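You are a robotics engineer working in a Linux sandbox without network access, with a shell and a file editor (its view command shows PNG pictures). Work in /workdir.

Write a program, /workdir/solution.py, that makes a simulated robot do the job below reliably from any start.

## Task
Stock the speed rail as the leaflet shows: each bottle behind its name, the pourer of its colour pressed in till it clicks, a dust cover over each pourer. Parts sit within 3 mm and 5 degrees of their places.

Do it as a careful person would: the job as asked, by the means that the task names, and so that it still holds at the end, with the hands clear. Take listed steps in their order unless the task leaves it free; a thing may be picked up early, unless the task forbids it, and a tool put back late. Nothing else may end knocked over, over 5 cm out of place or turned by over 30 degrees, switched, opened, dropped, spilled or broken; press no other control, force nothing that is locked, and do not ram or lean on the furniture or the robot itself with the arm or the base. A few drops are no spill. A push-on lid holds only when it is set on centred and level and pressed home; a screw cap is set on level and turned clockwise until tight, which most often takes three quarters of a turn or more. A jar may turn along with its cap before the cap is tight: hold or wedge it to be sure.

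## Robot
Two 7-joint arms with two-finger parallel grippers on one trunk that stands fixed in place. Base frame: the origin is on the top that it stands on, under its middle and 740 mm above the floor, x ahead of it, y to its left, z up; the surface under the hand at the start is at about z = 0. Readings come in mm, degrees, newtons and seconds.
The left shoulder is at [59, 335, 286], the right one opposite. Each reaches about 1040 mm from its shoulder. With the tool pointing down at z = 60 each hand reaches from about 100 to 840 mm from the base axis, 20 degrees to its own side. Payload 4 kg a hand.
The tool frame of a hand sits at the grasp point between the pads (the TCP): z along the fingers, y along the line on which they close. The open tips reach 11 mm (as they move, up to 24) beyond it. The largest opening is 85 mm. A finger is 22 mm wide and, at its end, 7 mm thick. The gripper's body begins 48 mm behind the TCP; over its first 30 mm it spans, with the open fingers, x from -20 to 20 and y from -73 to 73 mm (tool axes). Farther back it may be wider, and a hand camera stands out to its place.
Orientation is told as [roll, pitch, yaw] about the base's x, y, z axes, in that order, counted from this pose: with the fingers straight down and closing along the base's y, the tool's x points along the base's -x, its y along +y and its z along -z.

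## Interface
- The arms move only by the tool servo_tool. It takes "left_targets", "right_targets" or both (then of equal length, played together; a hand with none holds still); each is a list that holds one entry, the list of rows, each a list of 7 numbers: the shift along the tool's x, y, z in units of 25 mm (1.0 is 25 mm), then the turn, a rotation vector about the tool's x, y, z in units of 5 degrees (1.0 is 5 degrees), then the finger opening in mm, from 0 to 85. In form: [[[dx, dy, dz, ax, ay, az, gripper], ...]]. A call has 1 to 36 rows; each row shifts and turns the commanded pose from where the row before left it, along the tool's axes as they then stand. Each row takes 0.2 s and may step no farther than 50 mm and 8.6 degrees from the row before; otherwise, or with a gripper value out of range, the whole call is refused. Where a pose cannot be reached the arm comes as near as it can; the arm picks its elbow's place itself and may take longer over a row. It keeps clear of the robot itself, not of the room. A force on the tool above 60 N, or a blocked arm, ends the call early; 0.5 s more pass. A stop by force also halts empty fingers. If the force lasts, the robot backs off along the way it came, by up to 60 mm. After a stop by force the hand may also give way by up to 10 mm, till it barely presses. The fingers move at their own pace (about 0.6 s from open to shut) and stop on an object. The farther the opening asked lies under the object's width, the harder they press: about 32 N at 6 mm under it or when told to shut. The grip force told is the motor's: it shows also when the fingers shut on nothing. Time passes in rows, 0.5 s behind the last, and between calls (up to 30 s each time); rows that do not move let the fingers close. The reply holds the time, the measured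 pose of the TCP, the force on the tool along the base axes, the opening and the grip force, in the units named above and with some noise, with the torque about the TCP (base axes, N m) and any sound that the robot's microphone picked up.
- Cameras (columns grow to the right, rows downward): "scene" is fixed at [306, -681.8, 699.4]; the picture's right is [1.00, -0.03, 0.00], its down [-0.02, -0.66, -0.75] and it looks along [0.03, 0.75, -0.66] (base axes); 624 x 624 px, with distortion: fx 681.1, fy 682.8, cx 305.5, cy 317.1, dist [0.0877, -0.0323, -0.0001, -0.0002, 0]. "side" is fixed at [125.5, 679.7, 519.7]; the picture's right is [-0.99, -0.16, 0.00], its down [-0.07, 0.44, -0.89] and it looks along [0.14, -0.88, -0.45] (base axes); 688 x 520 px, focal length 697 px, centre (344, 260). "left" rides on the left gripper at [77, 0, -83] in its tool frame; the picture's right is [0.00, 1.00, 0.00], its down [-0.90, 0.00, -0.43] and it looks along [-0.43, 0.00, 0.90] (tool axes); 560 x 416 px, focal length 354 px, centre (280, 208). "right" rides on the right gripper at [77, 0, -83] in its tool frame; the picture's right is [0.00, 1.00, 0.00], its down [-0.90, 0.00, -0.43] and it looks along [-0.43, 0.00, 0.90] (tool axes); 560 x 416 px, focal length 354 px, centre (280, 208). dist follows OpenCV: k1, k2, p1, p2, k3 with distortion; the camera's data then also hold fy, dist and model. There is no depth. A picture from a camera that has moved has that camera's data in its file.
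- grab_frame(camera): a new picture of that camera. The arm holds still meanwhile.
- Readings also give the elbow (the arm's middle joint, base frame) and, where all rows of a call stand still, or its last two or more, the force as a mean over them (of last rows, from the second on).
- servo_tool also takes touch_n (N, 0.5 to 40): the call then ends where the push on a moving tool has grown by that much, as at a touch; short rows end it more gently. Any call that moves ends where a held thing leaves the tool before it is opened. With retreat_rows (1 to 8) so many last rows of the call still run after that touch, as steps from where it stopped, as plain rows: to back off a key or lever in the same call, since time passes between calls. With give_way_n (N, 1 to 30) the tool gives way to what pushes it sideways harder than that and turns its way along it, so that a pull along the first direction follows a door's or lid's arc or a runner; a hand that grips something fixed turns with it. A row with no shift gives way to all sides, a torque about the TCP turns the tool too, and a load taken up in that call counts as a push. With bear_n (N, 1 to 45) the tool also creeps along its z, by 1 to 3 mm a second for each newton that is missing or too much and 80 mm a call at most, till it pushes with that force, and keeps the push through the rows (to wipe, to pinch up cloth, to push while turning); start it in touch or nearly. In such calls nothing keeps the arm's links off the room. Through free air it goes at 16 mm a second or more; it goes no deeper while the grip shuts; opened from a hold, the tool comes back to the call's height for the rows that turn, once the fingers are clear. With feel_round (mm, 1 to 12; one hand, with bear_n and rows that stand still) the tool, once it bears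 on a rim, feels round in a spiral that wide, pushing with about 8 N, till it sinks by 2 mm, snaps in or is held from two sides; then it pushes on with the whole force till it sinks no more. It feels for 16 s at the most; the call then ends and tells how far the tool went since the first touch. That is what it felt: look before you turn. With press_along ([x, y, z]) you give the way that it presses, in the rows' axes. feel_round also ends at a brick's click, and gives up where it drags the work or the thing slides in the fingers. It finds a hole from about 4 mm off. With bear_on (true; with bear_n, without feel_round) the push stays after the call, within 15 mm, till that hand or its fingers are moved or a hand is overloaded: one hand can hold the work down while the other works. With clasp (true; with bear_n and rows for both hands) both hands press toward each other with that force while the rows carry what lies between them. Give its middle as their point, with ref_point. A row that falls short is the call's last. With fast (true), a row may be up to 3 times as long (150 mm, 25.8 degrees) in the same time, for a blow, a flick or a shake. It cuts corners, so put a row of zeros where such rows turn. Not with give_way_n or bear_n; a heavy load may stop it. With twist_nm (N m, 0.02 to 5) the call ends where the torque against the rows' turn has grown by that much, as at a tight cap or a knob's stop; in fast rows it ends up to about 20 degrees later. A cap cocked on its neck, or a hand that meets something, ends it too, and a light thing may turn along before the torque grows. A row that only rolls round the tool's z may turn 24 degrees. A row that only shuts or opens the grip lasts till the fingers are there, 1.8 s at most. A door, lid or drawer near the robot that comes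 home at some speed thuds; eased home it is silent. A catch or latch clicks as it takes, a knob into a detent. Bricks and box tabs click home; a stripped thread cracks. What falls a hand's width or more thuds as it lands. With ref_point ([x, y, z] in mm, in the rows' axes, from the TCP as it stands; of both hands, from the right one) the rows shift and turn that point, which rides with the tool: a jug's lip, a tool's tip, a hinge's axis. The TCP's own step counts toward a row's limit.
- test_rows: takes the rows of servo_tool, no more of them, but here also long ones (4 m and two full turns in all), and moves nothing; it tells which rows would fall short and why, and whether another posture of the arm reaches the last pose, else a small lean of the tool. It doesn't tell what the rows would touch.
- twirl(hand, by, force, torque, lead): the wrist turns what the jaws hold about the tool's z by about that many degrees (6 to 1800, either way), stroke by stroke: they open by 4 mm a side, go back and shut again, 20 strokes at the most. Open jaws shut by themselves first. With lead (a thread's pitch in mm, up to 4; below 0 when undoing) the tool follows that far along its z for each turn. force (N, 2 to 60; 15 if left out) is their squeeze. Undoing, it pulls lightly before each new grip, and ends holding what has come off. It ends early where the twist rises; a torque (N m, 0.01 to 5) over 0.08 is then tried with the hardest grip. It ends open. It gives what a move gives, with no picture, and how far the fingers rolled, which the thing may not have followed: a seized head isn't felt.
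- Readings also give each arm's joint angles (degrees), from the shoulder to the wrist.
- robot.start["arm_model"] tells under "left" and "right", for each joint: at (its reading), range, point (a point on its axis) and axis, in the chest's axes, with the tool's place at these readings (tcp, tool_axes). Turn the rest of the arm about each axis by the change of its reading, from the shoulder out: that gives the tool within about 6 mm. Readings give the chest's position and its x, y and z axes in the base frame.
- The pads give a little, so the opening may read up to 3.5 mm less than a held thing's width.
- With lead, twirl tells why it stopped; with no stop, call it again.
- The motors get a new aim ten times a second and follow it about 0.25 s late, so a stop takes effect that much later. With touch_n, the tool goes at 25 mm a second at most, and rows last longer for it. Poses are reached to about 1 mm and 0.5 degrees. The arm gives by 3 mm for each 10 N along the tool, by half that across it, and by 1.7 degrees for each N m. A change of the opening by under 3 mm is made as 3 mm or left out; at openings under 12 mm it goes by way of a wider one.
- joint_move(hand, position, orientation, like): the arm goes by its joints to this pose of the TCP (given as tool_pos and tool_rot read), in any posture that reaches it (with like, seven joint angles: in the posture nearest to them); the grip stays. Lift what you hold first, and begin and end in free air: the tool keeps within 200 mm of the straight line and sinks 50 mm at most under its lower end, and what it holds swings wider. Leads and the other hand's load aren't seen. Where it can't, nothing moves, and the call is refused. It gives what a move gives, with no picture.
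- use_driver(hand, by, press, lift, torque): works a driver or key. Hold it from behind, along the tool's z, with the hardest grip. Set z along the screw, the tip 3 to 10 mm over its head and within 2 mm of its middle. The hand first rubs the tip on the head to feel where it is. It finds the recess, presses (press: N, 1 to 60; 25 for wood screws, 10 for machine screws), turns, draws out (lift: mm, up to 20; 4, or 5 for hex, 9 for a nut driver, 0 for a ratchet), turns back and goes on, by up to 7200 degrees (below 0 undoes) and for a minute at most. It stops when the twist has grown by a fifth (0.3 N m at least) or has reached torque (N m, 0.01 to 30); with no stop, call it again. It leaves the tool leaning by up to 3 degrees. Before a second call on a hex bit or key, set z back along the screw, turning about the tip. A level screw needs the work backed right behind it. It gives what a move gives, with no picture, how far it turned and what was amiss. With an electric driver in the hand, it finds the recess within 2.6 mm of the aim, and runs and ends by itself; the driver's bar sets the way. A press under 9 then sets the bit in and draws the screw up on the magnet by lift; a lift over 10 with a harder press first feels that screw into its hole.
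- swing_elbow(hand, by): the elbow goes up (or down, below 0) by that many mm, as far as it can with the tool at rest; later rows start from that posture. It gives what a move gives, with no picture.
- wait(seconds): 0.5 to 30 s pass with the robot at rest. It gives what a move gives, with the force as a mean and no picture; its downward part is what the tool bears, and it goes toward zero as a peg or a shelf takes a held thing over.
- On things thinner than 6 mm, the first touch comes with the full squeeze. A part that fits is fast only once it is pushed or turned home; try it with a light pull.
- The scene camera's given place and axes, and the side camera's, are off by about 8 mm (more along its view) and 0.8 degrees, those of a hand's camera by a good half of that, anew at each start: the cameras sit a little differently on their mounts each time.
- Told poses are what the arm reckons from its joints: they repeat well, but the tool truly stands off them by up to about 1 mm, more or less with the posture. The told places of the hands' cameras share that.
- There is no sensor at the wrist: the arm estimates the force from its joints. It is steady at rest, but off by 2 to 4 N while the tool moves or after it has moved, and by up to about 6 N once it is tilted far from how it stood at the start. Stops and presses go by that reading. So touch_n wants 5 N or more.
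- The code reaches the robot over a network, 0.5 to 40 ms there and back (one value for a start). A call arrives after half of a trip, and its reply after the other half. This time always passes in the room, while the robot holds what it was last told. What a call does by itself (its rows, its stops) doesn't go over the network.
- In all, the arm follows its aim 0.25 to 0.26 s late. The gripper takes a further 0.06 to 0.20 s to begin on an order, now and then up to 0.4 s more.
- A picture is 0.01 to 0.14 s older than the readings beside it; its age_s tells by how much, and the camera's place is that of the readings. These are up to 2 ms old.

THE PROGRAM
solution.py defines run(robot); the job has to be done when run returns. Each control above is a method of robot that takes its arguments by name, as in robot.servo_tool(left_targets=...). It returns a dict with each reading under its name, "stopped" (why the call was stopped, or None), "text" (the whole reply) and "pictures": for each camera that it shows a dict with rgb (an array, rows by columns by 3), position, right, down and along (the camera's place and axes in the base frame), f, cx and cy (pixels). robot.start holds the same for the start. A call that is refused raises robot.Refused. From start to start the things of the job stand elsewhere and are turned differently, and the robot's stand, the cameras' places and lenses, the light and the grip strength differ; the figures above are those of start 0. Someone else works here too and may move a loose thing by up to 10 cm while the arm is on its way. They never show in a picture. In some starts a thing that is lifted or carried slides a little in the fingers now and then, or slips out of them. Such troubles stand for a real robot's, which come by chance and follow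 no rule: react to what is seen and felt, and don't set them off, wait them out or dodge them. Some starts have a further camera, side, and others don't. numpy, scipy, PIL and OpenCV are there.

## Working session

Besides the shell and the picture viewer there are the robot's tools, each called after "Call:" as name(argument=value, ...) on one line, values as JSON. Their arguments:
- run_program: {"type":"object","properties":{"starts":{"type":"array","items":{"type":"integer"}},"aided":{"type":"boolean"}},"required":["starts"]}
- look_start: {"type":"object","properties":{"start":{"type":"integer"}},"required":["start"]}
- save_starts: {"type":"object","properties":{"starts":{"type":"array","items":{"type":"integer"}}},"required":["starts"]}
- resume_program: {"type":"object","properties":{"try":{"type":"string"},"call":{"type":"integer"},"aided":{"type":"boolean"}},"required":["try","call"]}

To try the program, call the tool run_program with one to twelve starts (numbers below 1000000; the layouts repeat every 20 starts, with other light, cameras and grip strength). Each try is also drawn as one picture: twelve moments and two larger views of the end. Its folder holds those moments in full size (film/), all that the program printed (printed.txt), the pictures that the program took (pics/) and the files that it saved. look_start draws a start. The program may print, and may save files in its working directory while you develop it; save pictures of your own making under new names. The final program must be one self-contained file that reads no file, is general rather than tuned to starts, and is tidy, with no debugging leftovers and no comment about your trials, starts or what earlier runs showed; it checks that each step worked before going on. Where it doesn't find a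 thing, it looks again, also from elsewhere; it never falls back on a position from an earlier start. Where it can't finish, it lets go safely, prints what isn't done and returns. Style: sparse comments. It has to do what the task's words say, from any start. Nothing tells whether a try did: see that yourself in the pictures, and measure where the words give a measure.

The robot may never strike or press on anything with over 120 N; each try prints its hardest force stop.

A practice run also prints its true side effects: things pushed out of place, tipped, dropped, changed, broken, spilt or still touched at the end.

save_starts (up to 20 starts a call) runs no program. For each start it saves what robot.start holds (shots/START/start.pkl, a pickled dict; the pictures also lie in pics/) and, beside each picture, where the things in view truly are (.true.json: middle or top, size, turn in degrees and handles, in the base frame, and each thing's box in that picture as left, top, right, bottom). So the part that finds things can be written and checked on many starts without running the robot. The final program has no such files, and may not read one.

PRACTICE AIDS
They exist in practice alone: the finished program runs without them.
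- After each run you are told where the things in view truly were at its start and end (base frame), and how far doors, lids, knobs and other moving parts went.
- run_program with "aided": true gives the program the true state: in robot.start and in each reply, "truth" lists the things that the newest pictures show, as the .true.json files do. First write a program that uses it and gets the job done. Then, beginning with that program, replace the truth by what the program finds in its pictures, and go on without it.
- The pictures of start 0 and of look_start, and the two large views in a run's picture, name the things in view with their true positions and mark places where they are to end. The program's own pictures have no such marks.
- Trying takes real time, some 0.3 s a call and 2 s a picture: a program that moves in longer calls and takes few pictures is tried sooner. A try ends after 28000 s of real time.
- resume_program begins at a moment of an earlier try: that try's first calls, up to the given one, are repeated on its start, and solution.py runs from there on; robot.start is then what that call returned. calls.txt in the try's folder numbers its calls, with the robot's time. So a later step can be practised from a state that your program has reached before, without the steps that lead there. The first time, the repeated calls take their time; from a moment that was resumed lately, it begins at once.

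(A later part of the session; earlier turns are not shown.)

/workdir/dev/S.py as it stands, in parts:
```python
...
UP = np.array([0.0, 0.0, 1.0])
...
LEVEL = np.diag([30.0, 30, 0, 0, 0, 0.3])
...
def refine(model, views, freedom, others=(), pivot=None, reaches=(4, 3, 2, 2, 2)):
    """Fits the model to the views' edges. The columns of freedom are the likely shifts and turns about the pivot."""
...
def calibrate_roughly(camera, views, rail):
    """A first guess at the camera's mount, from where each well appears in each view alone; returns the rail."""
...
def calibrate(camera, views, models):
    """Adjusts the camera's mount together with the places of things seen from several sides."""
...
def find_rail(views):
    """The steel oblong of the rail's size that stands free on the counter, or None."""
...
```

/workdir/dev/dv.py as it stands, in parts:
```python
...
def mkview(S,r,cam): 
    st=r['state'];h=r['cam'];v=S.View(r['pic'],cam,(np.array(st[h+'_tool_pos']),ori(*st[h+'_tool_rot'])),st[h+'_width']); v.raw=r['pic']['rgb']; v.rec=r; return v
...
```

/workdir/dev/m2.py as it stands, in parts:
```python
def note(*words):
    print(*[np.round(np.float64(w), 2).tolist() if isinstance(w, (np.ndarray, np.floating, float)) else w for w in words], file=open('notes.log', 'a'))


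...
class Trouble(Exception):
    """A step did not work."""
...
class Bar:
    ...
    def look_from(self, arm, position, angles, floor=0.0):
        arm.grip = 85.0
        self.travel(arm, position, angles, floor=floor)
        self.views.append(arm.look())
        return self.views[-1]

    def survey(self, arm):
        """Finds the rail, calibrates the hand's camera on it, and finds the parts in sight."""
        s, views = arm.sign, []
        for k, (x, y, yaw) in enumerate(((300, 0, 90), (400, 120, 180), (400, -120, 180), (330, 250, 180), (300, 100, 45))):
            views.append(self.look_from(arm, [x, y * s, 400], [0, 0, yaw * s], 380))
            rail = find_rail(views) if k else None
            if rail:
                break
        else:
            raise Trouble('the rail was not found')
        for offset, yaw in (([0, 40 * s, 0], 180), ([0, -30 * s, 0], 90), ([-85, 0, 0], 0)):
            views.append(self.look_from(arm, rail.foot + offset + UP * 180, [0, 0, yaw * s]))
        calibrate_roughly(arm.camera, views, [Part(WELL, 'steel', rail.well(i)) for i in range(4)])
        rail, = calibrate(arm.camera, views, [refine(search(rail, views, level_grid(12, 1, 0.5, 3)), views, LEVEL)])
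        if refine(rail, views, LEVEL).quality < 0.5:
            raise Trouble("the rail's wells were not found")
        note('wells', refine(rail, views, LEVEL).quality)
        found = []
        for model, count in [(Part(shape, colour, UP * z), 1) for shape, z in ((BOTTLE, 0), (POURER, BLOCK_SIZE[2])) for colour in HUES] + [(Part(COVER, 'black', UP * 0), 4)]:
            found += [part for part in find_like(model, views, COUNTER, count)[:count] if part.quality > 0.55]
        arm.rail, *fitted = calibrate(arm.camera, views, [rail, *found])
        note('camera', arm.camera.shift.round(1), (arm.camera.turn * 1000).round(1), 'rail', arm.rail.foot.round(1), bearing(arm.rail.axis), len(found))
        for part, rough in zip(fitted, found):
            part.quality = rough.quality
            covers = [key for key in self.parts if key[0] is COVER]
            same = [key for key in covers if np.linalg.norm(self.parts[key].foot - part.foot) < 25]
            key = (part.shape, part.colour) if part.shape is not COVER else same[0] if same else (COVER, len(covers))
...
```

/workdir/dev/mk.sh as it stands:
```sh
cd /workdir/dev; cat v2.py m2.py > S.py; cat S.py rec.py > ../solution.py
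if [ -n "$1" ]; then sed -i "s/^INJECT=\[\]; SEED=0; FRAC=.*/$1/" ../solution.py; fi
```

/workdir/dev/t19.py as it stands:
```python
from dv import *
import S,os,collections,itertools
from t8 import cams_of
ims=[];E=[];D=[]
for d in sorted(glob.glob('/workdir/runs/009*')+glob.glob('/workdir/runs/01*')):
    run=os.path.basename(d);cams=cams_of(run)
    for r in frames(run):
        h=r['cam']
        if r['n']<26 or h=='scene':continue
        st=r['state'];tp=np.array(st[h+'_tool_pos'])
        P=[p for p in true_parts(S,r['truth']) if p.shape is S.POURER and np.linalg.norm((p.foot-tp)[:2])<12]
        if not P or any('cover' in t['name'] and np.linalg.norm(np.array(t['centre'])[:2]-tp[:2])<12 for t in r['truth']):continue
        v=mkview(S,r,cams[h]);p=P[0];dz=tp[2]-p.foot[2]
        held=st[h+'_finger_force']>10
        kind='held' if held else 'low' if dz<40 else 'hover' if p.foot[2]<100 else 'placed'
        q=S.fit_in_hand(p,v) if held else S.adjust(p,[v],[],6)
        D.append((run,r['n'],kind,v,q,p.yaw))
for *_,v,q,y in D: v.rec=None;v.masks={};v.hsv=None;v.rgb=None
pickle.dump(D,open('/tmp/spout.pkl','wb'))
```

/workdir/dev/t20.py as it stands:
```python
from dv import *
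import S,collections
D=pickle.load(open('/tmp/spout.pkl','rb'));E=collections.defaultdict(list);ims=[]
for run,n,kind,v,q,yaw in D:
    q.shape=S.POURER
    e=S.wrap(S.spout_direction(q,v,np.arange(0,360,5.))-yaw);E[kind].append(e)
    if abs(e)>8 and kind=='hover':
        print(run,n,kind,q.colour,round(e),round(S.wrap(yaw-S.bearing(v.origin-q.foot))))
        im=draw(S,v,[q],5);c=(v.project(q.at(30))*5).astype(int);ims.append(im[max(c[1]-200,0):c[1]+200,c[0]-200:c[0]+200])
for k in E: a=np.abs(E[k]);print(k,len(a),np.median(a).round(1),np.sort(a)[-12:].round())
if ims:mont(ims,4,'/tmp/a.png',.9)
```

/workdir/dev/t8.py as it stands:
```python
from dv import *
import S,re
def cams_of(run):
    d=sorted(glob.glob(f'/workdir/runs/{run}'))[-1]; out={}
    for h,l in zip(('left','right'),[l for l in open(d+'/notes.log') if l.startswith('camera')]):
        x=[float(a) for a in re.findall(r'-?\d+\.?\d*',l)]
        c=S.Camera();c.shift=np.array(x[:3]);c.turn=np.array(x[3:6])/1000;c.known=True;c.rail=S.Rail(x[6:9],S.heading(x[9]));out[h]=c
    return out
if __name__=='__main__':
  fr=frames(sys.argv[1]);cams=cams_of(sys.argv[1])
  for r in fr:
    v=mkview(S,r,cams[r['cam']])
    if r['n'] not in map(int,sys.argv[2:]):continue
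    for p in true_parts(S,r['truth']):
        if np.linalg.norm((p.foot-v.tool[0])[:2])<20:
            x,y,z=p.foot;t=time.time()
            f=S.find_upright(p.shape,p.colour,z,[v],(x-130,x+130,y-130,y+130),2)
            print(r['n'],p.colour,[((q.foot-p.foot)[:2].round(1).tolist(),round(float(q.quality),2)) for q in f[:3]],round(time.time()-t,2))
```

```bash
cd /workdir/dev; python - <<'EOF'
s=open('m2.py').read()
a=s.index('    def survey');b=s.index('        found = []\n        for model, count in')
s=s[:a]+'''    def calibrate_on_rail(self, arm):
        """Looks over the counter till it sees the rail, then at the rail from three sides; returns it and the views."""
        s, views = arm.sign, []
        for x, y, yaw in ((300, 0, 90), (400, 120, 180), (400, -120, 180), (330, 250, 180), (300, 100, 45)):
            views.append(self.look_from(arm, [x, y * s, 400], [0, 0, yaw * s], 380))
            rail = find_rail(views) if len(views) > 1 else None
            if rail:
                for offset, yaw in (([0, 40 * s, 0], 180), ([0, -30 * s, 0], 90), ([-85, 0, 0], 0)):
                    views.append(self.look_from(arm, rail.foot + offset + UP * 180, [0, 0, yaw * s]))
                rail, = calibrate(arm.camera, views, [calibrate_roughly(arm.camera, views, find_rail(views) or rail)])
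                note('wells', refine(rail, views, LEVEL).quality)
                if refine(rail, views, LEVEL).quality > 0.55:
                    return rail, views
        raise Trouble('the rail was not found')

    def survey(self, arm):
        """Finds the rail and the parts in sight, and calibrates the hand's camera on them."""
        rail, views = self.calibrate_on_rail(arm)
'''+s[b:]
open('m2.py','w').write(s)
EOF
sh mk.sh; sed -i "s#glob.glob('/workdir/runs/01\*')#glob.glob('/workdir/runs/01[0124]*')#; s/^    run=os.path.basename(d);cams=cams_of(run)/    run=os.path.basename(d);cams=cams_of(run)\n    if len(cams)<2:continue/; s/if not P or any/if not P or st[h+'_finger_force']>10 or any/" t19.py; python t19.py; sed -i 's/S.spout_direction(q,v,np.arange(0,360,5.))/S.spout_direction(q,v)/; s/abs(e)>8 and kind==.hover./abs(e)>6/' t20.py; python t20.py
```

```text
bash:  4103 Killed                     python t19.py
Traceback (most recent call last):
  File "/workdir/dev/t20.py", line 3, in <module>
    D=pickle.load(open('/tmp/spout.pkl','rb'));E=collections.defaultdict(list);ims=[]
EOFError: Ran out of input
```

View /tmp/a.png

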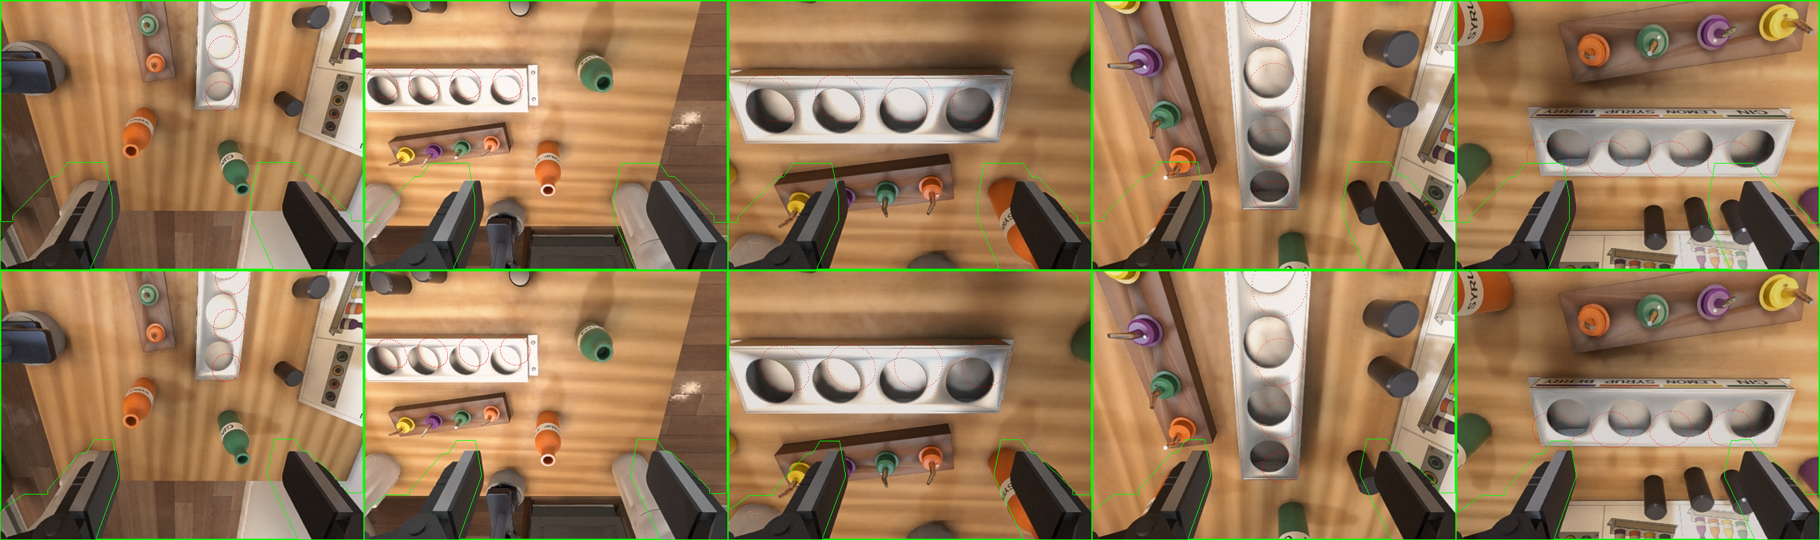

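```bash
cd /workdir/dev; free -m | head -2; cat /sys/fs/cgroup/memory.max; python - <<'EOF'
s=open('t19.py').read()
s=s.replace("D.append((run,r['n'],kind,v,q,p.yaw))","D.append((run,r['n'],kind,(dict(r,truth=None),cams[h]),q,p.yaw))").replace("for *_,v,q,y in D: v.rec=None;v.masks={};v.hsv=None;v.rgb=None\n","")
open('t19.py','w').write(s)
s=open('t20.py').read()
s=s.replace("    q.shape=S.POURER\n","    q.shape=S.POURER;v=mkview(S,*v)\n")
open('t20.py','w').write(s)
EOF
python t19.py; python t20.py
```

```text
               total        used        free      shared  buff/cache   available
Mem:            3984         397        2534          13        1276        3586
014_start22 98 hover green -23 23
014_start43 102 low yellow 31 -45
014_start43 134 low purple -162 -4
014_start49 98 hover yellow 37 -54
014_start51 137 low purple -77 -26
014_start51 147 placed purple 21 -27
hover 152 1.0 [ 3.  3.  3.  3.  3.  3.  3.  3.  4.  4. 23. 37.]
placed 106 1.0 [ 2.  2.  2.  3.  3.  3.  3.  3.  3.  3.  4. 21.]
low 68 1.0 [  3.   3.   3.   3.   3.   4.   4.   5.   5.  31.  77. 162.]cat: /sys/fs/cgroup/memory.max: No such file or directory
```

View /tmp/a.png

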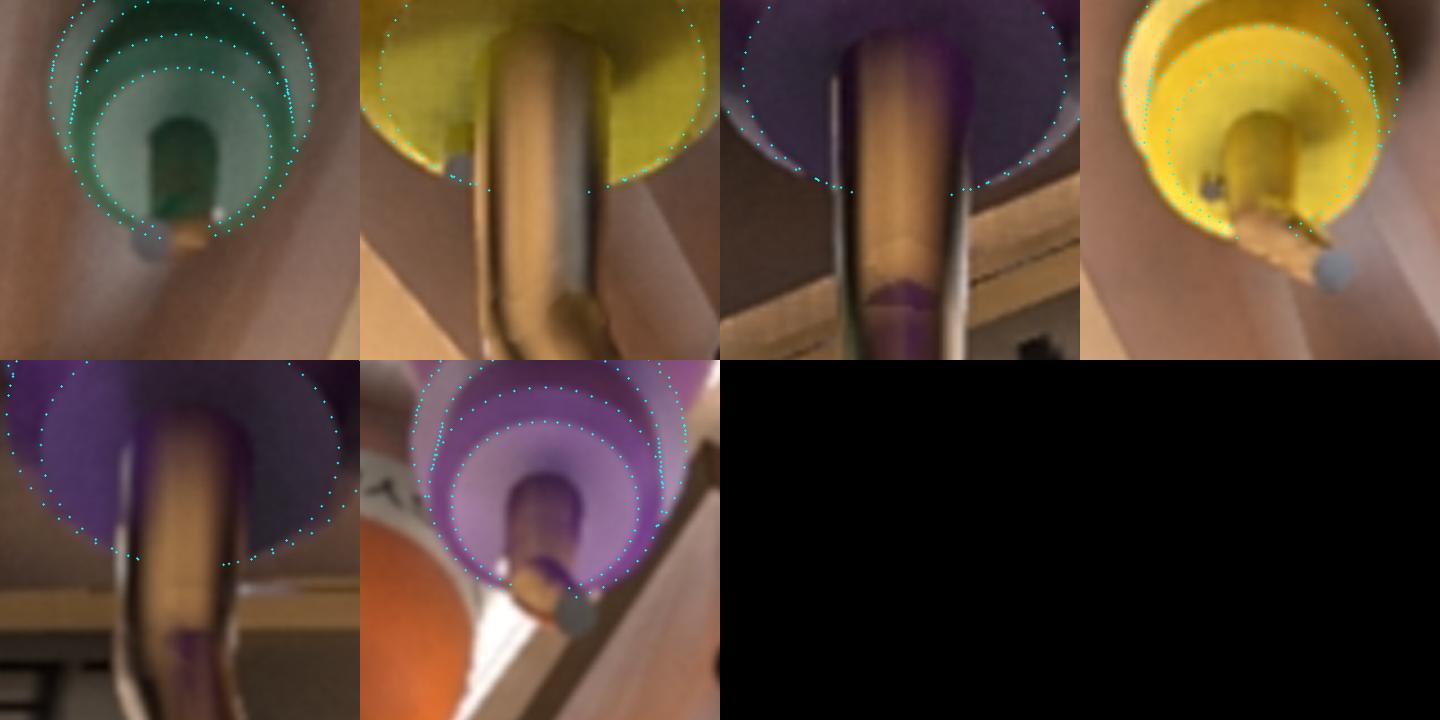

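```bash
cd /workdir/dev; wc -l v2.py m2.py rec.py; cat v2.py
```

```text
  625 v2.py
  688 m2.py
   42 rec.py
 1355 total
"""Stocks the speed rail: bottles behind their names, pourers clicked in, dust covers on."""
import collections
import contextlib
import copy
import itertools

import cv2
import numpy as np
from scipy import ndimage, optimize
from scipy.spatial.transform import Rotation

UP = np.array([0.0, 0.0, 1.0])
# For each colour, along the hue: how well the hue suits it, and the least saturation.
HUES = {'green': ([48, 62, 170, 195], [0.24, 0.22, 0.18, 0.18]), 'yellow': ([35, 38, 55, 70], [0.66, 0.6, 0.3, 0.3]),
        'orange': ([8, 14, 26, 29], [0.48, 0.5, 0.62, 0.66]), 'purple': ([-105, -85, 2, 14], [0.15, 0.15, 0.2, 0.25])}
RAIL_TOP, RAIL_SIZE, WELL_PITCH, WELL_RADIUS, WELL_FLOOR = 44.0, (326.0, 84.0), 80.0, 28.4, 4.0
LEAFLET_WIDTH = 420.0


def unit(v):
    return v / (np.linalg.norm(v, axis=-1, keepdims=True) + 1e-12)


def heading(degrees):
    a = np.radians(degrees)
    return np.stack([np.cos(a), np.sin(a), np.zeros_like(a)], -1)


def bearing(v):
    return np.degrees(np.arctan2(v[..., 1], v[..., 0]))


def dot(a, b):
    return (a * b).sum(-1)


def wrap(degrees):
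    return (degrees + 180.0) % 360.0 - 180.0


def ramp(x, none, full):
    return np.clip((x - none) / (full - none), 0, 1)


def turned(v, rotvec):
    return Rotation.from_rotvec(rotvec).apply(v)


def sample(image, uv):
    flat = uv.reshape(-1, 2).astype(np.float32)
    count = len(flat)
    flat = np.concatenate([flat, np.zeros((-count % 256 or 256 * (count == 0), 2), np.float32)]).reshape(-1, 256, 2)
    out = cv2.remap(image, flat, None, cv2.INTER_LINEAR, borderMode=cv2.BORDER_REPLICATE)
    return out.reshape(-1, *image.shape[2:])[:count].reshape(*uv.shape[:-1], *image.shape[2:])


def tip_reach(opening):
    """How far the fingertips lie beyond the TCP at this opening."""
    return np.sqrt(57.15 ** 2 - (opening / 2 - 5.4) ** 2) - 33.1


def finger_pieces(opening):
    """Corners of the convex pieces of both fingers, in the tool's frame."""
    y, z = opening / 2, tip_reach(opening)
    pieces = [[(11, y, z), (11, y + 8, z), (11, y + 8, z - 38), (11, y, z - 38)],
              [(8, y + 7, z - 6), (8, y + 13, z - 7), (8, y + 17, z - 30), (8, y + 7, z - 38)],
              [(14, y + 3, z - 38), (14, y + 20, z - 38), (12, y + 26, z - 44), (14, 42 + y / 2, -58), (19, 12 + y / 2, -55)]]
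    return [np.array([(x * sx, y * sy, z) for x, y, z in piece for sx in (-1, 1)]) for piece in pieces for sy in (-1, 1)]


# ---------------------------------------------------------------- pictures

class Camera:
    """What is learnt about a hand's camera: the error of its mount, and its colour cast."""

    def __init__(self):
        self.shift, self.turn, self.gain, self.known = np.zeros(3), np.zeros(3), None, False

    def balance(self, rgb):
        """Scales the colours so that the counter's wood always looks the same."""
        if self.gain is None:
            px = rgb[::3, ::3].reshape(-1, 3).astype(float) + 1
            wood = px[(px[:, 0] > 1.35 * px[:, 2]) & (px[:, 0] > 1.1 * px[:, 1]) & (px[:, 0] < 250) & (px[:, 1] > 70)]
            if len(wood) < 500:
                return rgb / np.float32(255)
            self.gain = np.array([1.30, 1.0, 0.62]) / np.median(wood / wood[:, 1:2], 0)
        return (rgb * (self.gain / 255)).astype(np.float32)


class View:
    def __init__(self, picture, camera, tool, opening):
        self.camera, self.tool, self.opening = camera, tool, opening
        self.told = np.array(picture['position'], float), np.array([picture[k] for k in ('right', 'down', 'along')], float).T
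        self.f, self.centre = picture['f'], np.array([picture['cx'], picture['cy']]) - 0.5
        rgb = self.rgb = cv2.GaussianBlur(camera.balance(picture['rgb']), (0, 0), 0.7)
        self.lab = cv2.cvtColor(np.clip(rgb, 0, 1), cv2.COLOR_RGB2Lab) * np.float32([0.8, 1, 1])
        self.hsv = cv2.cvtColor(rgb, cv2.COLOR_RGB2HSV)
        self.mask_fingers()
        self.level = float(np.median(self.hsv[..., 2][self.open > 0]))
        self.masks = {}

    @property
    def origin(self):
        return self.told[0] + self.told[1] @ self.camera.shift

    @property
    def axes(self):
        return self.told[1] @ Rotation.from_rotvec(self.camera.turn).as_matrix()

    def project(self, points):
        q = (points - self.origin) @ self.axes
        return q[..., :2] / np.maximum(q[..., 2:], 1.0) * self.f + self.centre

    def mask_fingers(self):
        self.open = np.ones(self.lab.shape[:2], np.float32)
        for piece in finger_pieces(self.opening):
            uv = self.project(self.tool[0] + piece @ self.tool[1].T)
            cv2.fillConvexPoly(self.open, cv2.convexHull(np.int32(uv)), 0)
        self.open = cv2.erode(self.open, np.ones((7, 7) if self.camera.known else (35, 35)))
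        self.open[:2] = self.open[-2:] = self.open[:, :2] = self.open[:, -2:] = 0

    def mask(self, colour):
        """How much each pixel looks like this colour, from 0 to 1."""
        if colour not in self.masks:
            hue, sat, value = cv2.split(self.hsv)
            hue, value = (hue + 130) % 360 - 130, value / self.level
            if colour == 'black':
                m = ramp(value, 0.85, 0.6) * ramp(sat, 0.75, 0.65) * (1 - self.mask('green') - self.mask('purple'))
            elif colour == 'steel':
                m = ramp(sat, 0.33, 0.2) * ramp(value, 0.15, 0.3)
            elif colour == 'wood':
                m = (abs(hue - 34) < 9) & (abs(sat - 0.5) < 0.2) & (value > 0.62)
            else:
                hues, pale = HUES[colour]
                m = np.interp(hue, hues, [0, 1, 1, 0]) * ramp(sat - np.interp(hue, hues, pale), 0, 0.08)
                m *= ramp(value, 0.35, 0.5) if colour in ('orange', 'yellow') else ramp(value, 0.1, 0.18)
            self.masks[colour] = m.astype(np.float32)
        return self.masks[colour]

    def sees(self, uv):
        return sample(self.open, uv) > 0.99

    def emptiness(self, points):
        """How far round each point nothing but bare counter is seen."""
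        bare = cv2.distanceTransform(np.uint8(self.mask('wood') * self.open), cv2.DIST_L2, 3)
        return sample(bare, self.project(points)) * ((points - self.origin) @ self.axes[:, 2]) / self.f

    def without(self, parts):
        """The same view, blind where these parts stand."""
        view = copy.copy(self)
        view.open = self.open.copy()
        for part in parts:
            for low, high, r in part.shape.hull:
                points = np.vstack([part.ring(r + 1, z, 12) for z in (low, high)])
                if ((points - self.origin) @ self.axes[:, 2]).min() > 20:
                    cv2.fillConvexPoly(view.open, cv2.convexHull(np.int32(self.project(points))), 0)
        return view


# ---------------------------------------------------------------- models

class Shape:
    """A round part. Outline, visible rings and spots that bear its colour are (radius, height); hull lists enclosing
    cylinders (low, high, radius). While it stands, it is seen between the heights in shown, and in colour above tinted."""

    def __init__(self, outline, rings, spots=(), hull=(), shown=(-np.inf, np.inf), tinted=0.0):
        self.r, self.z = np.array(outline, float).T
        self.rings, self.spots, self.hull, self.shown, self.tinted = rings, spots, hull, shown, tinted
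        self.radius, self.low, self.high = self.r.max(), self.z[0], self.z[-1]
        self.middle = (self.low + self.high) / 2

    def radius_at(self, z):
        return np.interp(z, self.z, self.r, left=-1, right=-1)

    def lowest(self, feet, axes):
        rise = axes[..., 2:]
        return feet[..., 2] + (self.z * rise - self.r * np.sqrt(np.maximum(1 - rise ** 2, 0))).min(-1)


BOTTLE = Shape([(25, 0), (27.05, 2), (27.05, 90), (26.4, 98), (24.6, 106), (22.3, 111), (19, 116), (14.7, 122), (12.6, 127),
                (12.5, 143.5), (13.95, 144), (13.95, 149.3), (12.8, 150)],
               [(27, 2.2), (27.3, 61.6), (27.2, 88), (14, 149.5), (8.8, 149.1)],
               [(27, 4), (27, 28), (27, 52), (25, 104), (22, 111), (19, 116), (14, 122), (13, 138), (15, 148)],
               [(0, 112, 27), (112, 124, 21), (124, 150, 14)], tinted=94)
POURER = Shape([(4.5, -22), (7, -18), (7.8, -0.01), (17.5, 0), (17.5, 3.2), (14, 3.21), (14, 17.7), (11, 20.9), (3.3, 20.91), (2.8, 42)],
               [(17.5, 0.01), (17.5, 3.2), (14, 3.6), (14, 17.7), (11, 20.9)], [(17, 2), (14, 8), (14, 16)],
               [(-22, 0, 8), (0, 21, 17.5), (21, 60, 11)], shown=(0, 20.95))
COVER = Shape([(17.75, 0), (17.75, 60.8), (15.2, 64.1)], [(17.8, 0), (17.8, 60.8), (15.2, 64.1)],
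              [(18, 3), (18, 22), (18, 41), (18, 60)], [(0, 64, 18)])
SPOUT = Shape([(2.7, 0), (2.3, 18.3)], [])
TIP, VENT, WELL = (Shape([(r, -0.01), (r, 0)], [(r, 0)]) for r in (2.3, 1.4, WELL_RADIUS))


class Part:
    """A round part at a place: the foot of its axis (a pourer's flange), and the axis."""

    def __init__(self, shape, colour, foot, axis=UP):
        self.shape, self.colour = shape, colour
        self.foot, self.axis = np.array(foot, float), np.array(axis, float)
        self.quality = 0.0

    def at(self, height):
        return self.foot + height * self.axis

    def ring(self, radius, height, count):
        e1 = unit(np.cross(self.axis, [0.31, 0.87, 0.38]))
        t = np.linspace(0, 2 * np.pi, count, endpoint=False)[:, None]
        return self.at(height) + radius * (np.cos(t) * e1 + np.sin(t) * np.cross(self.axis, e1))

    def moved(self, shift, turn=np.zeros(3), pivot=np.zeros(3)):
        return Part(self.shape, self.colour, pivot + shift + turned(self.foot - pivot, turn), turned(self.axis, turn))

    def flipped(self):
        return Part(self.shape, self.colour, self.at(2 * self.shape.middle), -self.axis)

    @property
    def middle(self):
        return self.at(self.shape.middle)

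    @property
    def tilt(self):
        return float(np.degrees(np.arccos(np.clip(self.axis[2], -1, 1))))

    @property
    def fallen(self):
        return self.tilt > 20

    def spheres(self):
        """Small spheres (x, y, z, radius) that cover the part's surface."""
        rings = [self.ring(r - 3, z, 8) for low, high, r in self.shape.hull
                 for z in np.linspace(low + 3, high - 3, int((high - low) / 30) + 2)]
        return np.pad(np.vstack(rings), ((0, 0), (0, 1)), constant_values=3)

    def hides(self, points, eye, beyond=False):
        """Whether the part lies between each point and the eye (or anywhere on that line)."""
        way = unit(eye - points)
        span = np.hypot(self.shape.radius, (self.shape.high - self.shape.low) / 2)
        nearest = dot(self.middle - points, way)
        start = nearest - span if beyond else np.maximum(nearest - span, 1.5)
        t = start[:, None] + np.linspace(0, 1, 64) * np.maximum(nearest + span - start, 0)[:, None]
        d = points - self.foot
        z = (d @ self.axis)[:, None] + t * (way @ self.axis)[:, None]
        r2 = dot(d, d)[:, None] + 2 * t * dot(d, way)[:, None] + t * t - z * z
        return (np.sqrt(np.maximum(r2, 0)) < self.shape.radius_at(z) - 0.25).any(1)

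    def edges(self, eye):
        """Points on the edges seen from the eye, with the normals of their planes of sight."""
        s, a = self.shape, self.axis
        h = (eye - self.foot) @ a
        near = eye - self.foot - h * a
        d = np.linalg.norm(near) + 1e-6
        e1 = near / d
        e2 = np.cross(a, e1)
        z = np.arange(s.low + 0.7, s.high, 1.5)
        r = s.radius_at(z)
        segment = np.searchsorted(s.z, z) - 1
        slope = np.diff(s.r)[segment] / np.diff(s.z)[segment]
        c = (r - slope * (z - h)) / d
        z, r, slope, c = (np.tile(v[abs(c) < 0.98], 2)[:, None] for v in (z, r, slope, c))
        out = c * e1 + np.sqrt(1 - c * c) * np.repeat([1, -1], len(c) // 2)[:, None] * e2
        points, normals = [self.foot + z * a + r * out], [unit(out - slope * a)]
        for r, z in s.rings:
            points.append(self.ring(r, z, 48))
            out = points[-1] - self.at(z)
            n = unit(np.cross(np.cross(a, out), points[-1] - eye))
            normals.append(n * np.sign(dot(n, out))[:, None])
        points, normals = np.concatenate(points), np.concatenate(normals)
        z = (points - self.foot) @ a
        seen = ~self.hides(points, eye) & (self.fallen | (z > s.shown[0]) & (z < s.shown[1]))
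        return points[seen], normals[seen]


class Rail:
    """The rail: the middle of its top, and its direction from the leaflet's left to its right."""

    def __init__(self, foot, axis):
        self.foot, self.axis = np.array(foot, float), np.array(axis, float)
        self.middle, self.back = self.foot, np.cross(UP, self.axis)

    def moved(self, shift, turn=np.zeros(3), pivot=np.zeros(3)):
        return Rail(pivot + shift + turned(self.foot - pivot, turn), turned(self.axis, turn))

    def well(self, index):
        return self.foot + (index - 1.5) * WELL_PITCH * self.axis

    def edges(self, eye):
        out = heading(np.arange(0, 360, 6.0))
        points = np.concatenate([self.well(i) + WELL_RADIUS * out for i in range(4)])
        normals = unit(np.cross(np.tile(np.cross(UP, out), (4, 1)), points - eye))
        return points, normals


# ---------------------------------------------------------------- fitting models to pictures

def model_edges(view, model, others):
    """The model's visible edges: points, pixels, image normals and pixels per mm of shift."""
    eye = view.origin
    points, normals = model.edges(eye)
    uv = view.project(points)
    keep = view.sees(uv)
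    for other in others:
        sight = unit(model.middle - eye)
        if np.linalg.norm(np.cross(other.middle - eye, sight)) < 250:
            keep[keep] = ~other.hides(points[keep], eye)
    points, normals, uv = points[keep], normals[keep], uv[keep]
    across = normals @ view.axes[:, :2]
    depth = (points - eye) @ view.axes[:, 2]
    return points, uv, unit(across), normals * (view.f / depth / np.linalg.norm(across, axis=1))[:, None]


def edge_profile(view, uv, across, reach):
    """Edge strength across each model edge, in steps of half a pixel."""
    steps = np.arange(-reach - 0.5, reach + 0.6, 0.5)
    line = uv[:, None] + steps[:, None] * across[:, None]
    along = (across[:, ::-1] * [1, -1])[:, None]
    values = (sample(view.lab, line + along) + sample(view.lab, line - along) + sample(view.lab, line)) / 3
    return steps[1:-1], np.linalg.norm(values[:, 2:] - values[:, :-2], axis=2)


def match_edges(view, model, others, reach):
    """For each model edge, how far off the picture's edge lies, and how much that counts."""
    points, uv, across, slope = model_edges(view, model, others)
    steps, strength = edge_profile(view, uv, across, reach)
    inner = strength[:, 1:-1]
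    peaks = (inner >= strength[:, :-2]) & (inner > strength[:, 2:])
    rating = peaks * np.sqrt(inner) * np.exp(-0.5 * (steps[1:-1] / (0.7 * reach)) ** 2)
    rows, k = np.arange(len(uv)), rating.argmax(1) + 1
< truncated lines 333-368 >
...ists which best suits the views' edges."""
    pivot = model.middle if pivot is None else pivot
    total = np.zeros(len(twists))
    for view in views:
        points, uv, across, slope = model_edges(view, model, others)
        if len(uv):
            offsets = twists @ jacobian(points, slope, pivot).T
            reach = min(np.ceil(abs(offsets).max()) + 2, 90)
            strength = edge_profile(view, uv, across, reach)[1]
            strength = strength / (strength + 4)
            strength -= 0.7 * ndimage.uniform_filter1d(strength, 15, axis=1)
            k = np.clip(np.rint((offsets + reach) * 2).astype(int), 0, strength.shape[1] - 1)
            total += strength[np.arange(len(uv)), k].sum(1)
    best = twists[total.argmax()]
    return model.moved(best[:3], best[3:], pivot)


def grid(*spans):
    """All sums of multiples of the given twists; each span is (twist, count to either side)."""
    steps = np.array(list(itertools.product(*(range(-n, n + 1) for _, n in spans))), float)
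    return steps @ np.array([twist for twist, _ in spans], float)


def level_grid(reach, step, turn=0.0, turns=0):
    n = int(round(reach / step))
    return grid(([step, 0, 0, 0, 0, 0], n), ([0, step, 0, 0, 0, 0], n), ([0, 0, 0, 0, 0, np.radians(turn)], turns))


def settle(model, views, freedom):
    """The best fit of the model, at its height, within some 18 mm of where it is."""
    starts = (search(model.moved(shift[:3]), views, level_grid(6, 1)) for shift in level_grid(12, 12))
    return max((refine(start, views, freedom, reaches=(3, 2, 2)) for start in starts), key=lambda fit: fit.quality)


def calibrate_roughly(camera, views, rail):
    """A first guess at the camera's mount, from where each well appears in each view alone; returns the rail."""
    sightings = []
    for view, i in itertools.product(views, range(4)):
        well = Part(WELL, 'steel', rail.well(i))
        if len(model_edges(view, well, ())[0]) > 0.7 * len(well.edges(view.origin)[0]):
            well = settle(well, [view], ON_TABLE)
            if well.quality > 0.35:
                sightings.append((view, i, view.project(well.foot)))

    def misfit(x):
        camera.shift, camera.turn = 4 * x[:3], 0.008 * x[3:6]
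        wells = shifted(x).well
        return np.concatenate([0.5 * x[:6], 0.02 * x[6:]] + [view.project(wells(i)) - uv for view, i, uv in sightings])

    shifted, x = lambda x: rail.moved([*x[6:8], 0], UP * x[8] / 200, rail.foot), np.zeros(9)
    for loss, scale in (('soft_l1', 2.0), ('cauchy', 1.5)):
        x = optimize.least_squares(misfit, x, loss=loss, f_scale=scale, max_nfev=30).x
    misfit(x)
    return shifted(x)


def calibrate(camera, views, models):
    """Adjusts the camera's mount together with the places of things seen from several sides."""
    camera.known = True
    for view in views:
        view.mask_fingers()
    prior = 1 / np.array([4, 4, 4, 0.008, 0.008, 0.008]) ** 2
    for reach in (4, 3, 3, 2, 2, 2):
        size = 6 + 3 * len(models)
        lhs, rhs = np.diag(np.r_[prior, np.tile([0.01, 0.01, 10], len(models))]), np.zeros(size)
        rhs[:6] = -prior * np.r_[camera.shift, camera.turn]
        for view, (i, model) in itertools.product(views, enumerate(models)):
            others = [m for m in models if m is not model and isinstance(m, Part)]
            points, slope, offset, weight = match_edges(view, model, others, reach)
            rows = np.zeros((len(offset), size))
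            mount = -jacobian(points, slope, view.origin)
            rows[:, :6] = np.hstack([mount[:, :3] @ view.told[1], mount[:, 3:] @ view.told[1]])
            rows[:, 6 + 3 * i:9 + 3 * i] = jacobian(points, slope, model.middle)[:, [0, 1, 5]]
            weight = 0.3 * weight / (1 + (offset / (0.3 * reach)) ** 2)
            lhs, rhs = lhs + rows.T @ (rows * weight[:, None]), rhs + rows.T @ (weight * offset)
        x = np.linalg.solve(lhs, rhs)
        camera.shift, camera.turn = camera.shift + x[:3], camera.turn + x[3:6]
        models = [m.moved([dx, dy, 0], UP * turn, m.middle) for m, (dx, dy, turn) in zip(models, x[6:].reshape(-1, 3))]
    return models


# ---------------------------------------------------------------- finding things

def peaks(score, count, apart):
    top = np.argwhere((score == ndimage.maximum_filter(score, apart, mode='nearest')) & (score > 0))
    return sorted(map(tuple, top), key=lambda k: -score[k])[:count]


def tally(views, colour, points):
    """In how many views each point is in sight, and in how many it shows this colour."""
    return np.sum([(v.sees(uv), v.sees(uv) * sample(v.mask(colour), uv)) for v in views for uv in [v.project(points)]], 0)


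def find_rail(views):
    """The steel oblong of the rail's size that stands free on the counter, or None."""
    step, yaws, scores = 3.0, np.arange(-178, -1, 2.0), []
    plane = np.stack(np.broadcast_arrays(np.arange(60, 660, step)[:, None], np.arange(-480, 480, step), RAIL_TOP), -1)
    seen, steel = tally(views, 'steel', plane)
    steel = np.float32((2 * steel - seen) / np.maximum(seen, 1.3))
    cells = np.stack(np.meshgrid(*[np.arange(-66, 67) * step] * 2, indexing='ij'), -1)
    for axis in heading(yaws):
        outside = np.maximum(abs(cells @ axis[:2]) - RAIL_SIZE[0] / 2, abs(cells @ np.cross(UP, axis)[:2]) - RAIL_SIZE[1] / 2)
        kernel = (outside < 0) - 1.5 * ((outside > 4) & (outside < 28))
        scores.append(cv2.filter2D(steel, -1, np.float32(kernel / abs(kernel).sum()), borderType=cv2.BORDER_CONSTANT))
    k, i, j = np.unravel_index(np.argmax(scores), np.shape(scores))
    note('rough rail', scores[k][i, j], np.sort([s[:, abs(np.arange(320) - j) > 70].max() for s in scores])[-1])
    return Rail(plane[i, j], heading(yaws[k])) if scores[k][i, j] > 0.65 else None


def find_leaflet(rail, views):
    """The middle of the leaflet's foot, where the bare counter ends behind the rail, and its direction; or None."""
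    along, behind, found = np.arange(-450, 451, 10.0), np.arange(70, 400, 3.0), []
    for axis in heading(bearing(rail.axis) + np.arange(-10, 11, 2.0)):
        plane = rail.foot * [1, 1, 0] + along[:, None, None] * axis + behind[:, None] * np.cross(UP, axis)
        seen, wood = tally(views, 'wood', plane)
        step = ndimage.correlate1d(wood / np.maximum(seen, 1), [0.25] * 4 + [-0.25] * 4) * (ndimage.minimum_filter1d(seen, 9) > 0)
        score = ndimage.uniform_filter1d(step - 0.15, int(LEAFLET_WIDTH / 10) + 1, axis=0, mode='constant')
        found.append((score.max(), len(found), plane.reshape(-1, 3)[score.argmax()], axis))
    return max(found)[2:] if max(found)[0] > 0.2 else None


def read_names(rail, views):
    """The colours of the bars over the rail's names, from left to right, or None."""
    tints = np.array([(-0.9, -0.7, -0.9), (0.05, -0.05, -0.65), (-0.05, -0.55, -0.9), (-0.55, -0.8, -0.5)])
    along, height = np.meshgrid(np.arange(-30, 31, 2.0), np.arange(28, 36, 0.5))
    bars = [[], [], [], []]
    for view, i in itertools.product(views, range(4)):
        front = rail.well(i) * [1, 1, 0] - rail.back * RAIL_SIZE[1] / 2
        uv = view.project(front + along[..., None] * rail.axis + height[..., None] * UP)
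        if unit(front - view.origin) @ rail.back > 0.25 and view.sees(uv).all():
            bars[i].append(np.median(np.log(sample(view.rgb, uv) + 0.02), axis=(0, 1)))
    if all(bars):
        seen, known = ((v - v.mean(0)) @ (np.eye(3) - 0.27) for v in (np.array([np.mean(b, 0) for b in bars]), tints))
        match = seen @ known.T / np.linalg.norm(seen) / np.linalg.norm(known)
        *_, second, best = sorted((match[range(4), order].sum(), order) for order in itertools.permutations(range(4)))
        note('names', round(best[0], 2), round(second[0], 2))
        if best[0] > max(0.7, second[0] + 0.04):
            return [list(HUES)[k] for k in best[1]]


def colour_score(shape, colour, feet, axes, views, fallen=False):
    """For many trial poses at once: how much of the part, and how little beside it, would show its colour."""
    spots = [(r, z, shape.radius, colour) for r, z in shape.spots if fallen or z > shape.tinted]
    spots += [(5, z, 8, 'black') for z in (-12, -18) if fallen and shape is POURER]
    total, seen = np.zeros(feet.shape[:-1]), np.zeros(feet.shape[:-1])
    for view in views:
        side = unit(np.cross(axes, feet - view.origin))
        for (r, z, widest, paint), way in itertools.product(spots, (-1, 1)):
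            inner, outer = (view.project(feet + z * axes + way * across * side) for across in (0.75 * r, widest + 4))
            visible = view.sees(inner)
            total += visible * sample(view.mask(paint), inner) * (1 - 0.6 * sample(view.mask(paint), outer))
            seen += visible
    return total / np.maximum(seen + 1, (3 if fallen and len(views) > 1 else 1.5) * len(spots))


def likeness(part, views, others=()):
    """How well the part's outline parts its colour from the rest, from 0 to 1."""
    contrast = []
    for view in views:
        points, uv, across, slope = model_edges(view, part, others)
        z = (points - part.foot) @ part.axis
        rim = ~part.hides(points + 1.5 * unit(slope), view.origin, beyond=True)
        rim &= (z > (0 if part.fallen else part.shape.tinted) - 0.1) & (z < part.shape.shown[1])
        gap = (2 + 1.5 * np.linalg.norm(slope, axis=1, keepdims=True)) * across
        contrast += list((sample(view.mask(part.colour), uv - gap) - sample(view.mask(part.colour), uv + gap))[rim])
    return max(np.sum(contrast), 0) / max(len(contrast), 30)


def ranked(parts, views, others):
    """The parts by how well both their edges and their colour suit the views, without doubles."""
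    kept = []
    for part in parts:
        part.quality = np.sqrt(part.quality * likeness(part, views, others))
    for part in sorted(parts, key=lambda p: -p.quality):
        if all(np.linalg.norm(part.middle - p.middle) > 1.5 * part.shape.radius for p in kept + [o for o in others if o.shape is part.shape]):
            kept.append(part)
    return kept


def adjust(part, views, others=(), reach=4.0):
    """Fits a part that is close to where it is believed to be, keeping its height."""
    part = search(part, views, level_grid(reach, 0.5, 2.0, 3 * part.fallen), others)
    return refine(part, views, LEVEL, others, reaches=(3, 2, 2))


def find_like(model, views, area, count=1, others=()):
    """Parts at the model's height and tilt with their feet in the area (x0, x1, y0, y1), the likeliest first."""
    feet = np.stack(np.broadcast_arrays(np.arange(*area[:2], 4.0)[:, None], np.arange(*area[2:], 4.0), model.foot[2]), -1)
    score = ndimage.gaussian_filter(colour_score(model.shape, model.colour, feet, model.axis, views, model.fallen), 1.0)
    rough = [search(model.moved(feet[k] - model.foot), views, level_grid(18, 1), others)
             for k in peaks(score * (score > 0.25), 3 * count + 3, 7)]
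    return ranked([adjust(part, views, others) for part in rough], views, others)


def find_fallen(shape, colour, views, area, others):
    """Parts that lie or lean in the area, the likeliest first. It takes views from several sides."""
    random = np.random.default_rng(0)
    blind = [view.without(others) for view in views]
    core = 105.0 if shape is BOTTLE else shape.middle

    def rate(cores, axes):
        feet = cores - core * axes
        lowest = shape.lowest(feet, axes)
        return colour_score(shape, colour, feet, axes, blind, True) - 0.03 * np.maximum(-lowest, 0) - 0.001 * abs(lowest)

    cells = np.stack(np.meshgrid(np.arange(*area[:2], 6.0), np.arange(*area[2:], 6.0), shape.radius + np.array([0, 12, 28, 44])), -1).reshape(-1, 3)
    seen, inside = tally(blind, colour, cells)
    cells = cells[inside > 0.6 * np.maximum(seen, 2)]
    if not len(cells):
        return []
    cores = cells[random.integers(len(cells), size=20000)]
    axes = unit(random.normal(size=cores.shape) * [1, 1, 0.3])
    score = rate(cores, axes)
    for spread, count in ((1.0, 24), (0.7, 16), (0.5, 12), (0.3, 8), (0.2, 6)):
        best = []
        while len(best) < count and score.max() > -1:
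            best.append(score.argmax())
            score[(np.linalg.norm(cores - cores[best[-1]], axis=1) < shape.radius) & (axes @ axes[best[-1]] > 0.8)] = -1
        cores = np.repeat(cores[best], 300, 0) + spread * 5 * random.normal(size=(300 * len(best), 3))
        axes = unit(np.repeat(axes[best], 300, 0) + spread * 0.2 * random.normal(size=cores.shape))
        score = rate(cores, axes)
    found = []
    for k in score.reshape(-1, 300).argmax(1) + 300 * np.arange(len(best)):
        part = Part(shape, colour, cores[k] - core * axes[k], axes[k])
        sideways = unit(np.cross(part.axis, UP))
        shifts = grid(*[(np.r_[1.3 * way, 0, 0, 0], 4) for way in (part.axis, sideways, np.cross(sideways, part.axis))])
        turns = grid(*[(np.r_[0, 0, 0, 0.03 * way], 5) for way in (sideways, np.cross(sideways, part.axis))])
        for twists in (shifts, turns, shifts):
            part = search(part, views, twists, others)
        found += [refine(p, views, FREE, others) for p in [part, part.flipped()][:1 + (shape is COVER)]]
    return ranked(found, views, others)


def spout_direction(pourer, view):
    """The yaw in which the spout bends away from the upright pourer's axis."""
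    def strength(yaw):
        way = heading(yaw)
        spout = Part(SPOUT, 'steel', pourer.at(42.4), unit(8 * way + 16.5 * pourer.axis))
        tip, vent = Part(TIP, 'steel', spout.at(SPOUT.high), spout.axis), Part(VENT, 'steel', pourer.at(23.7) - 7.5 * way)
        total = 0.0
        for piece, others in ((spout, []), (tip, []), (vent, [spout, pourer])):
            _, uv, across, _ = model_edges(view, piece, others)
            square, askew = (edge_profile(view, uv, n, 0.5)[1].mean(1) for n in (across, across[:, ::-1] * [1, -1]))
            total += np.mean((square - askew) / (square + askew + 1)) if len(uv) > 4 else 0.15
        return total

    return max(max(np.arange(0, 360, 4.0), key=strength) + np.arange(-4, 4.1), key=strength)


def fit_in_hand(part, view):
    """The held part's pose, given where it was before it may have slid or swung between the pads."""
    x, y, z = view.tool[1].T
    pivot, step = view.tool[0] + 10 * z, 1.5 if part.shape is BOTTLE else 5.0
    twists = grid((np.r_[0.5 * x, 0, 0, 0], 7), (np.r_[0.4 * y, 0, 0, 0], 6), (np.r_[0.7 * z, 0, 0, 0], 7))
    freedom = np.array([np.r_[5 * x, 0, 0, 0], np.r_[2 * y, 0, 0, 0], np.r_[10 * z, 0, 0, 0], np.r_[0, 0, 0, 0.04 / step ** 1.5 * y]]).T
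    fits = []
    for slide, swing in [(0, 0), *itertools.product((0, 9, 18), np.arange(-5, 6))]:
        guess = search(part.moved(-slide * UP, np.radians(swing * step) * y, pivot), [view], twists, pivot=pivot)
        fit = refine(guess, [view], freedom, pivot=pivot, reaches=(3, 2, 2, 2))
        fits.append((fit.quality - 0.01 * abs(swing) * step - 0.002 * slide, len(fits), fit))
        if fits[0][0] > 0.8:
            break
    return max(fits)[2]
```

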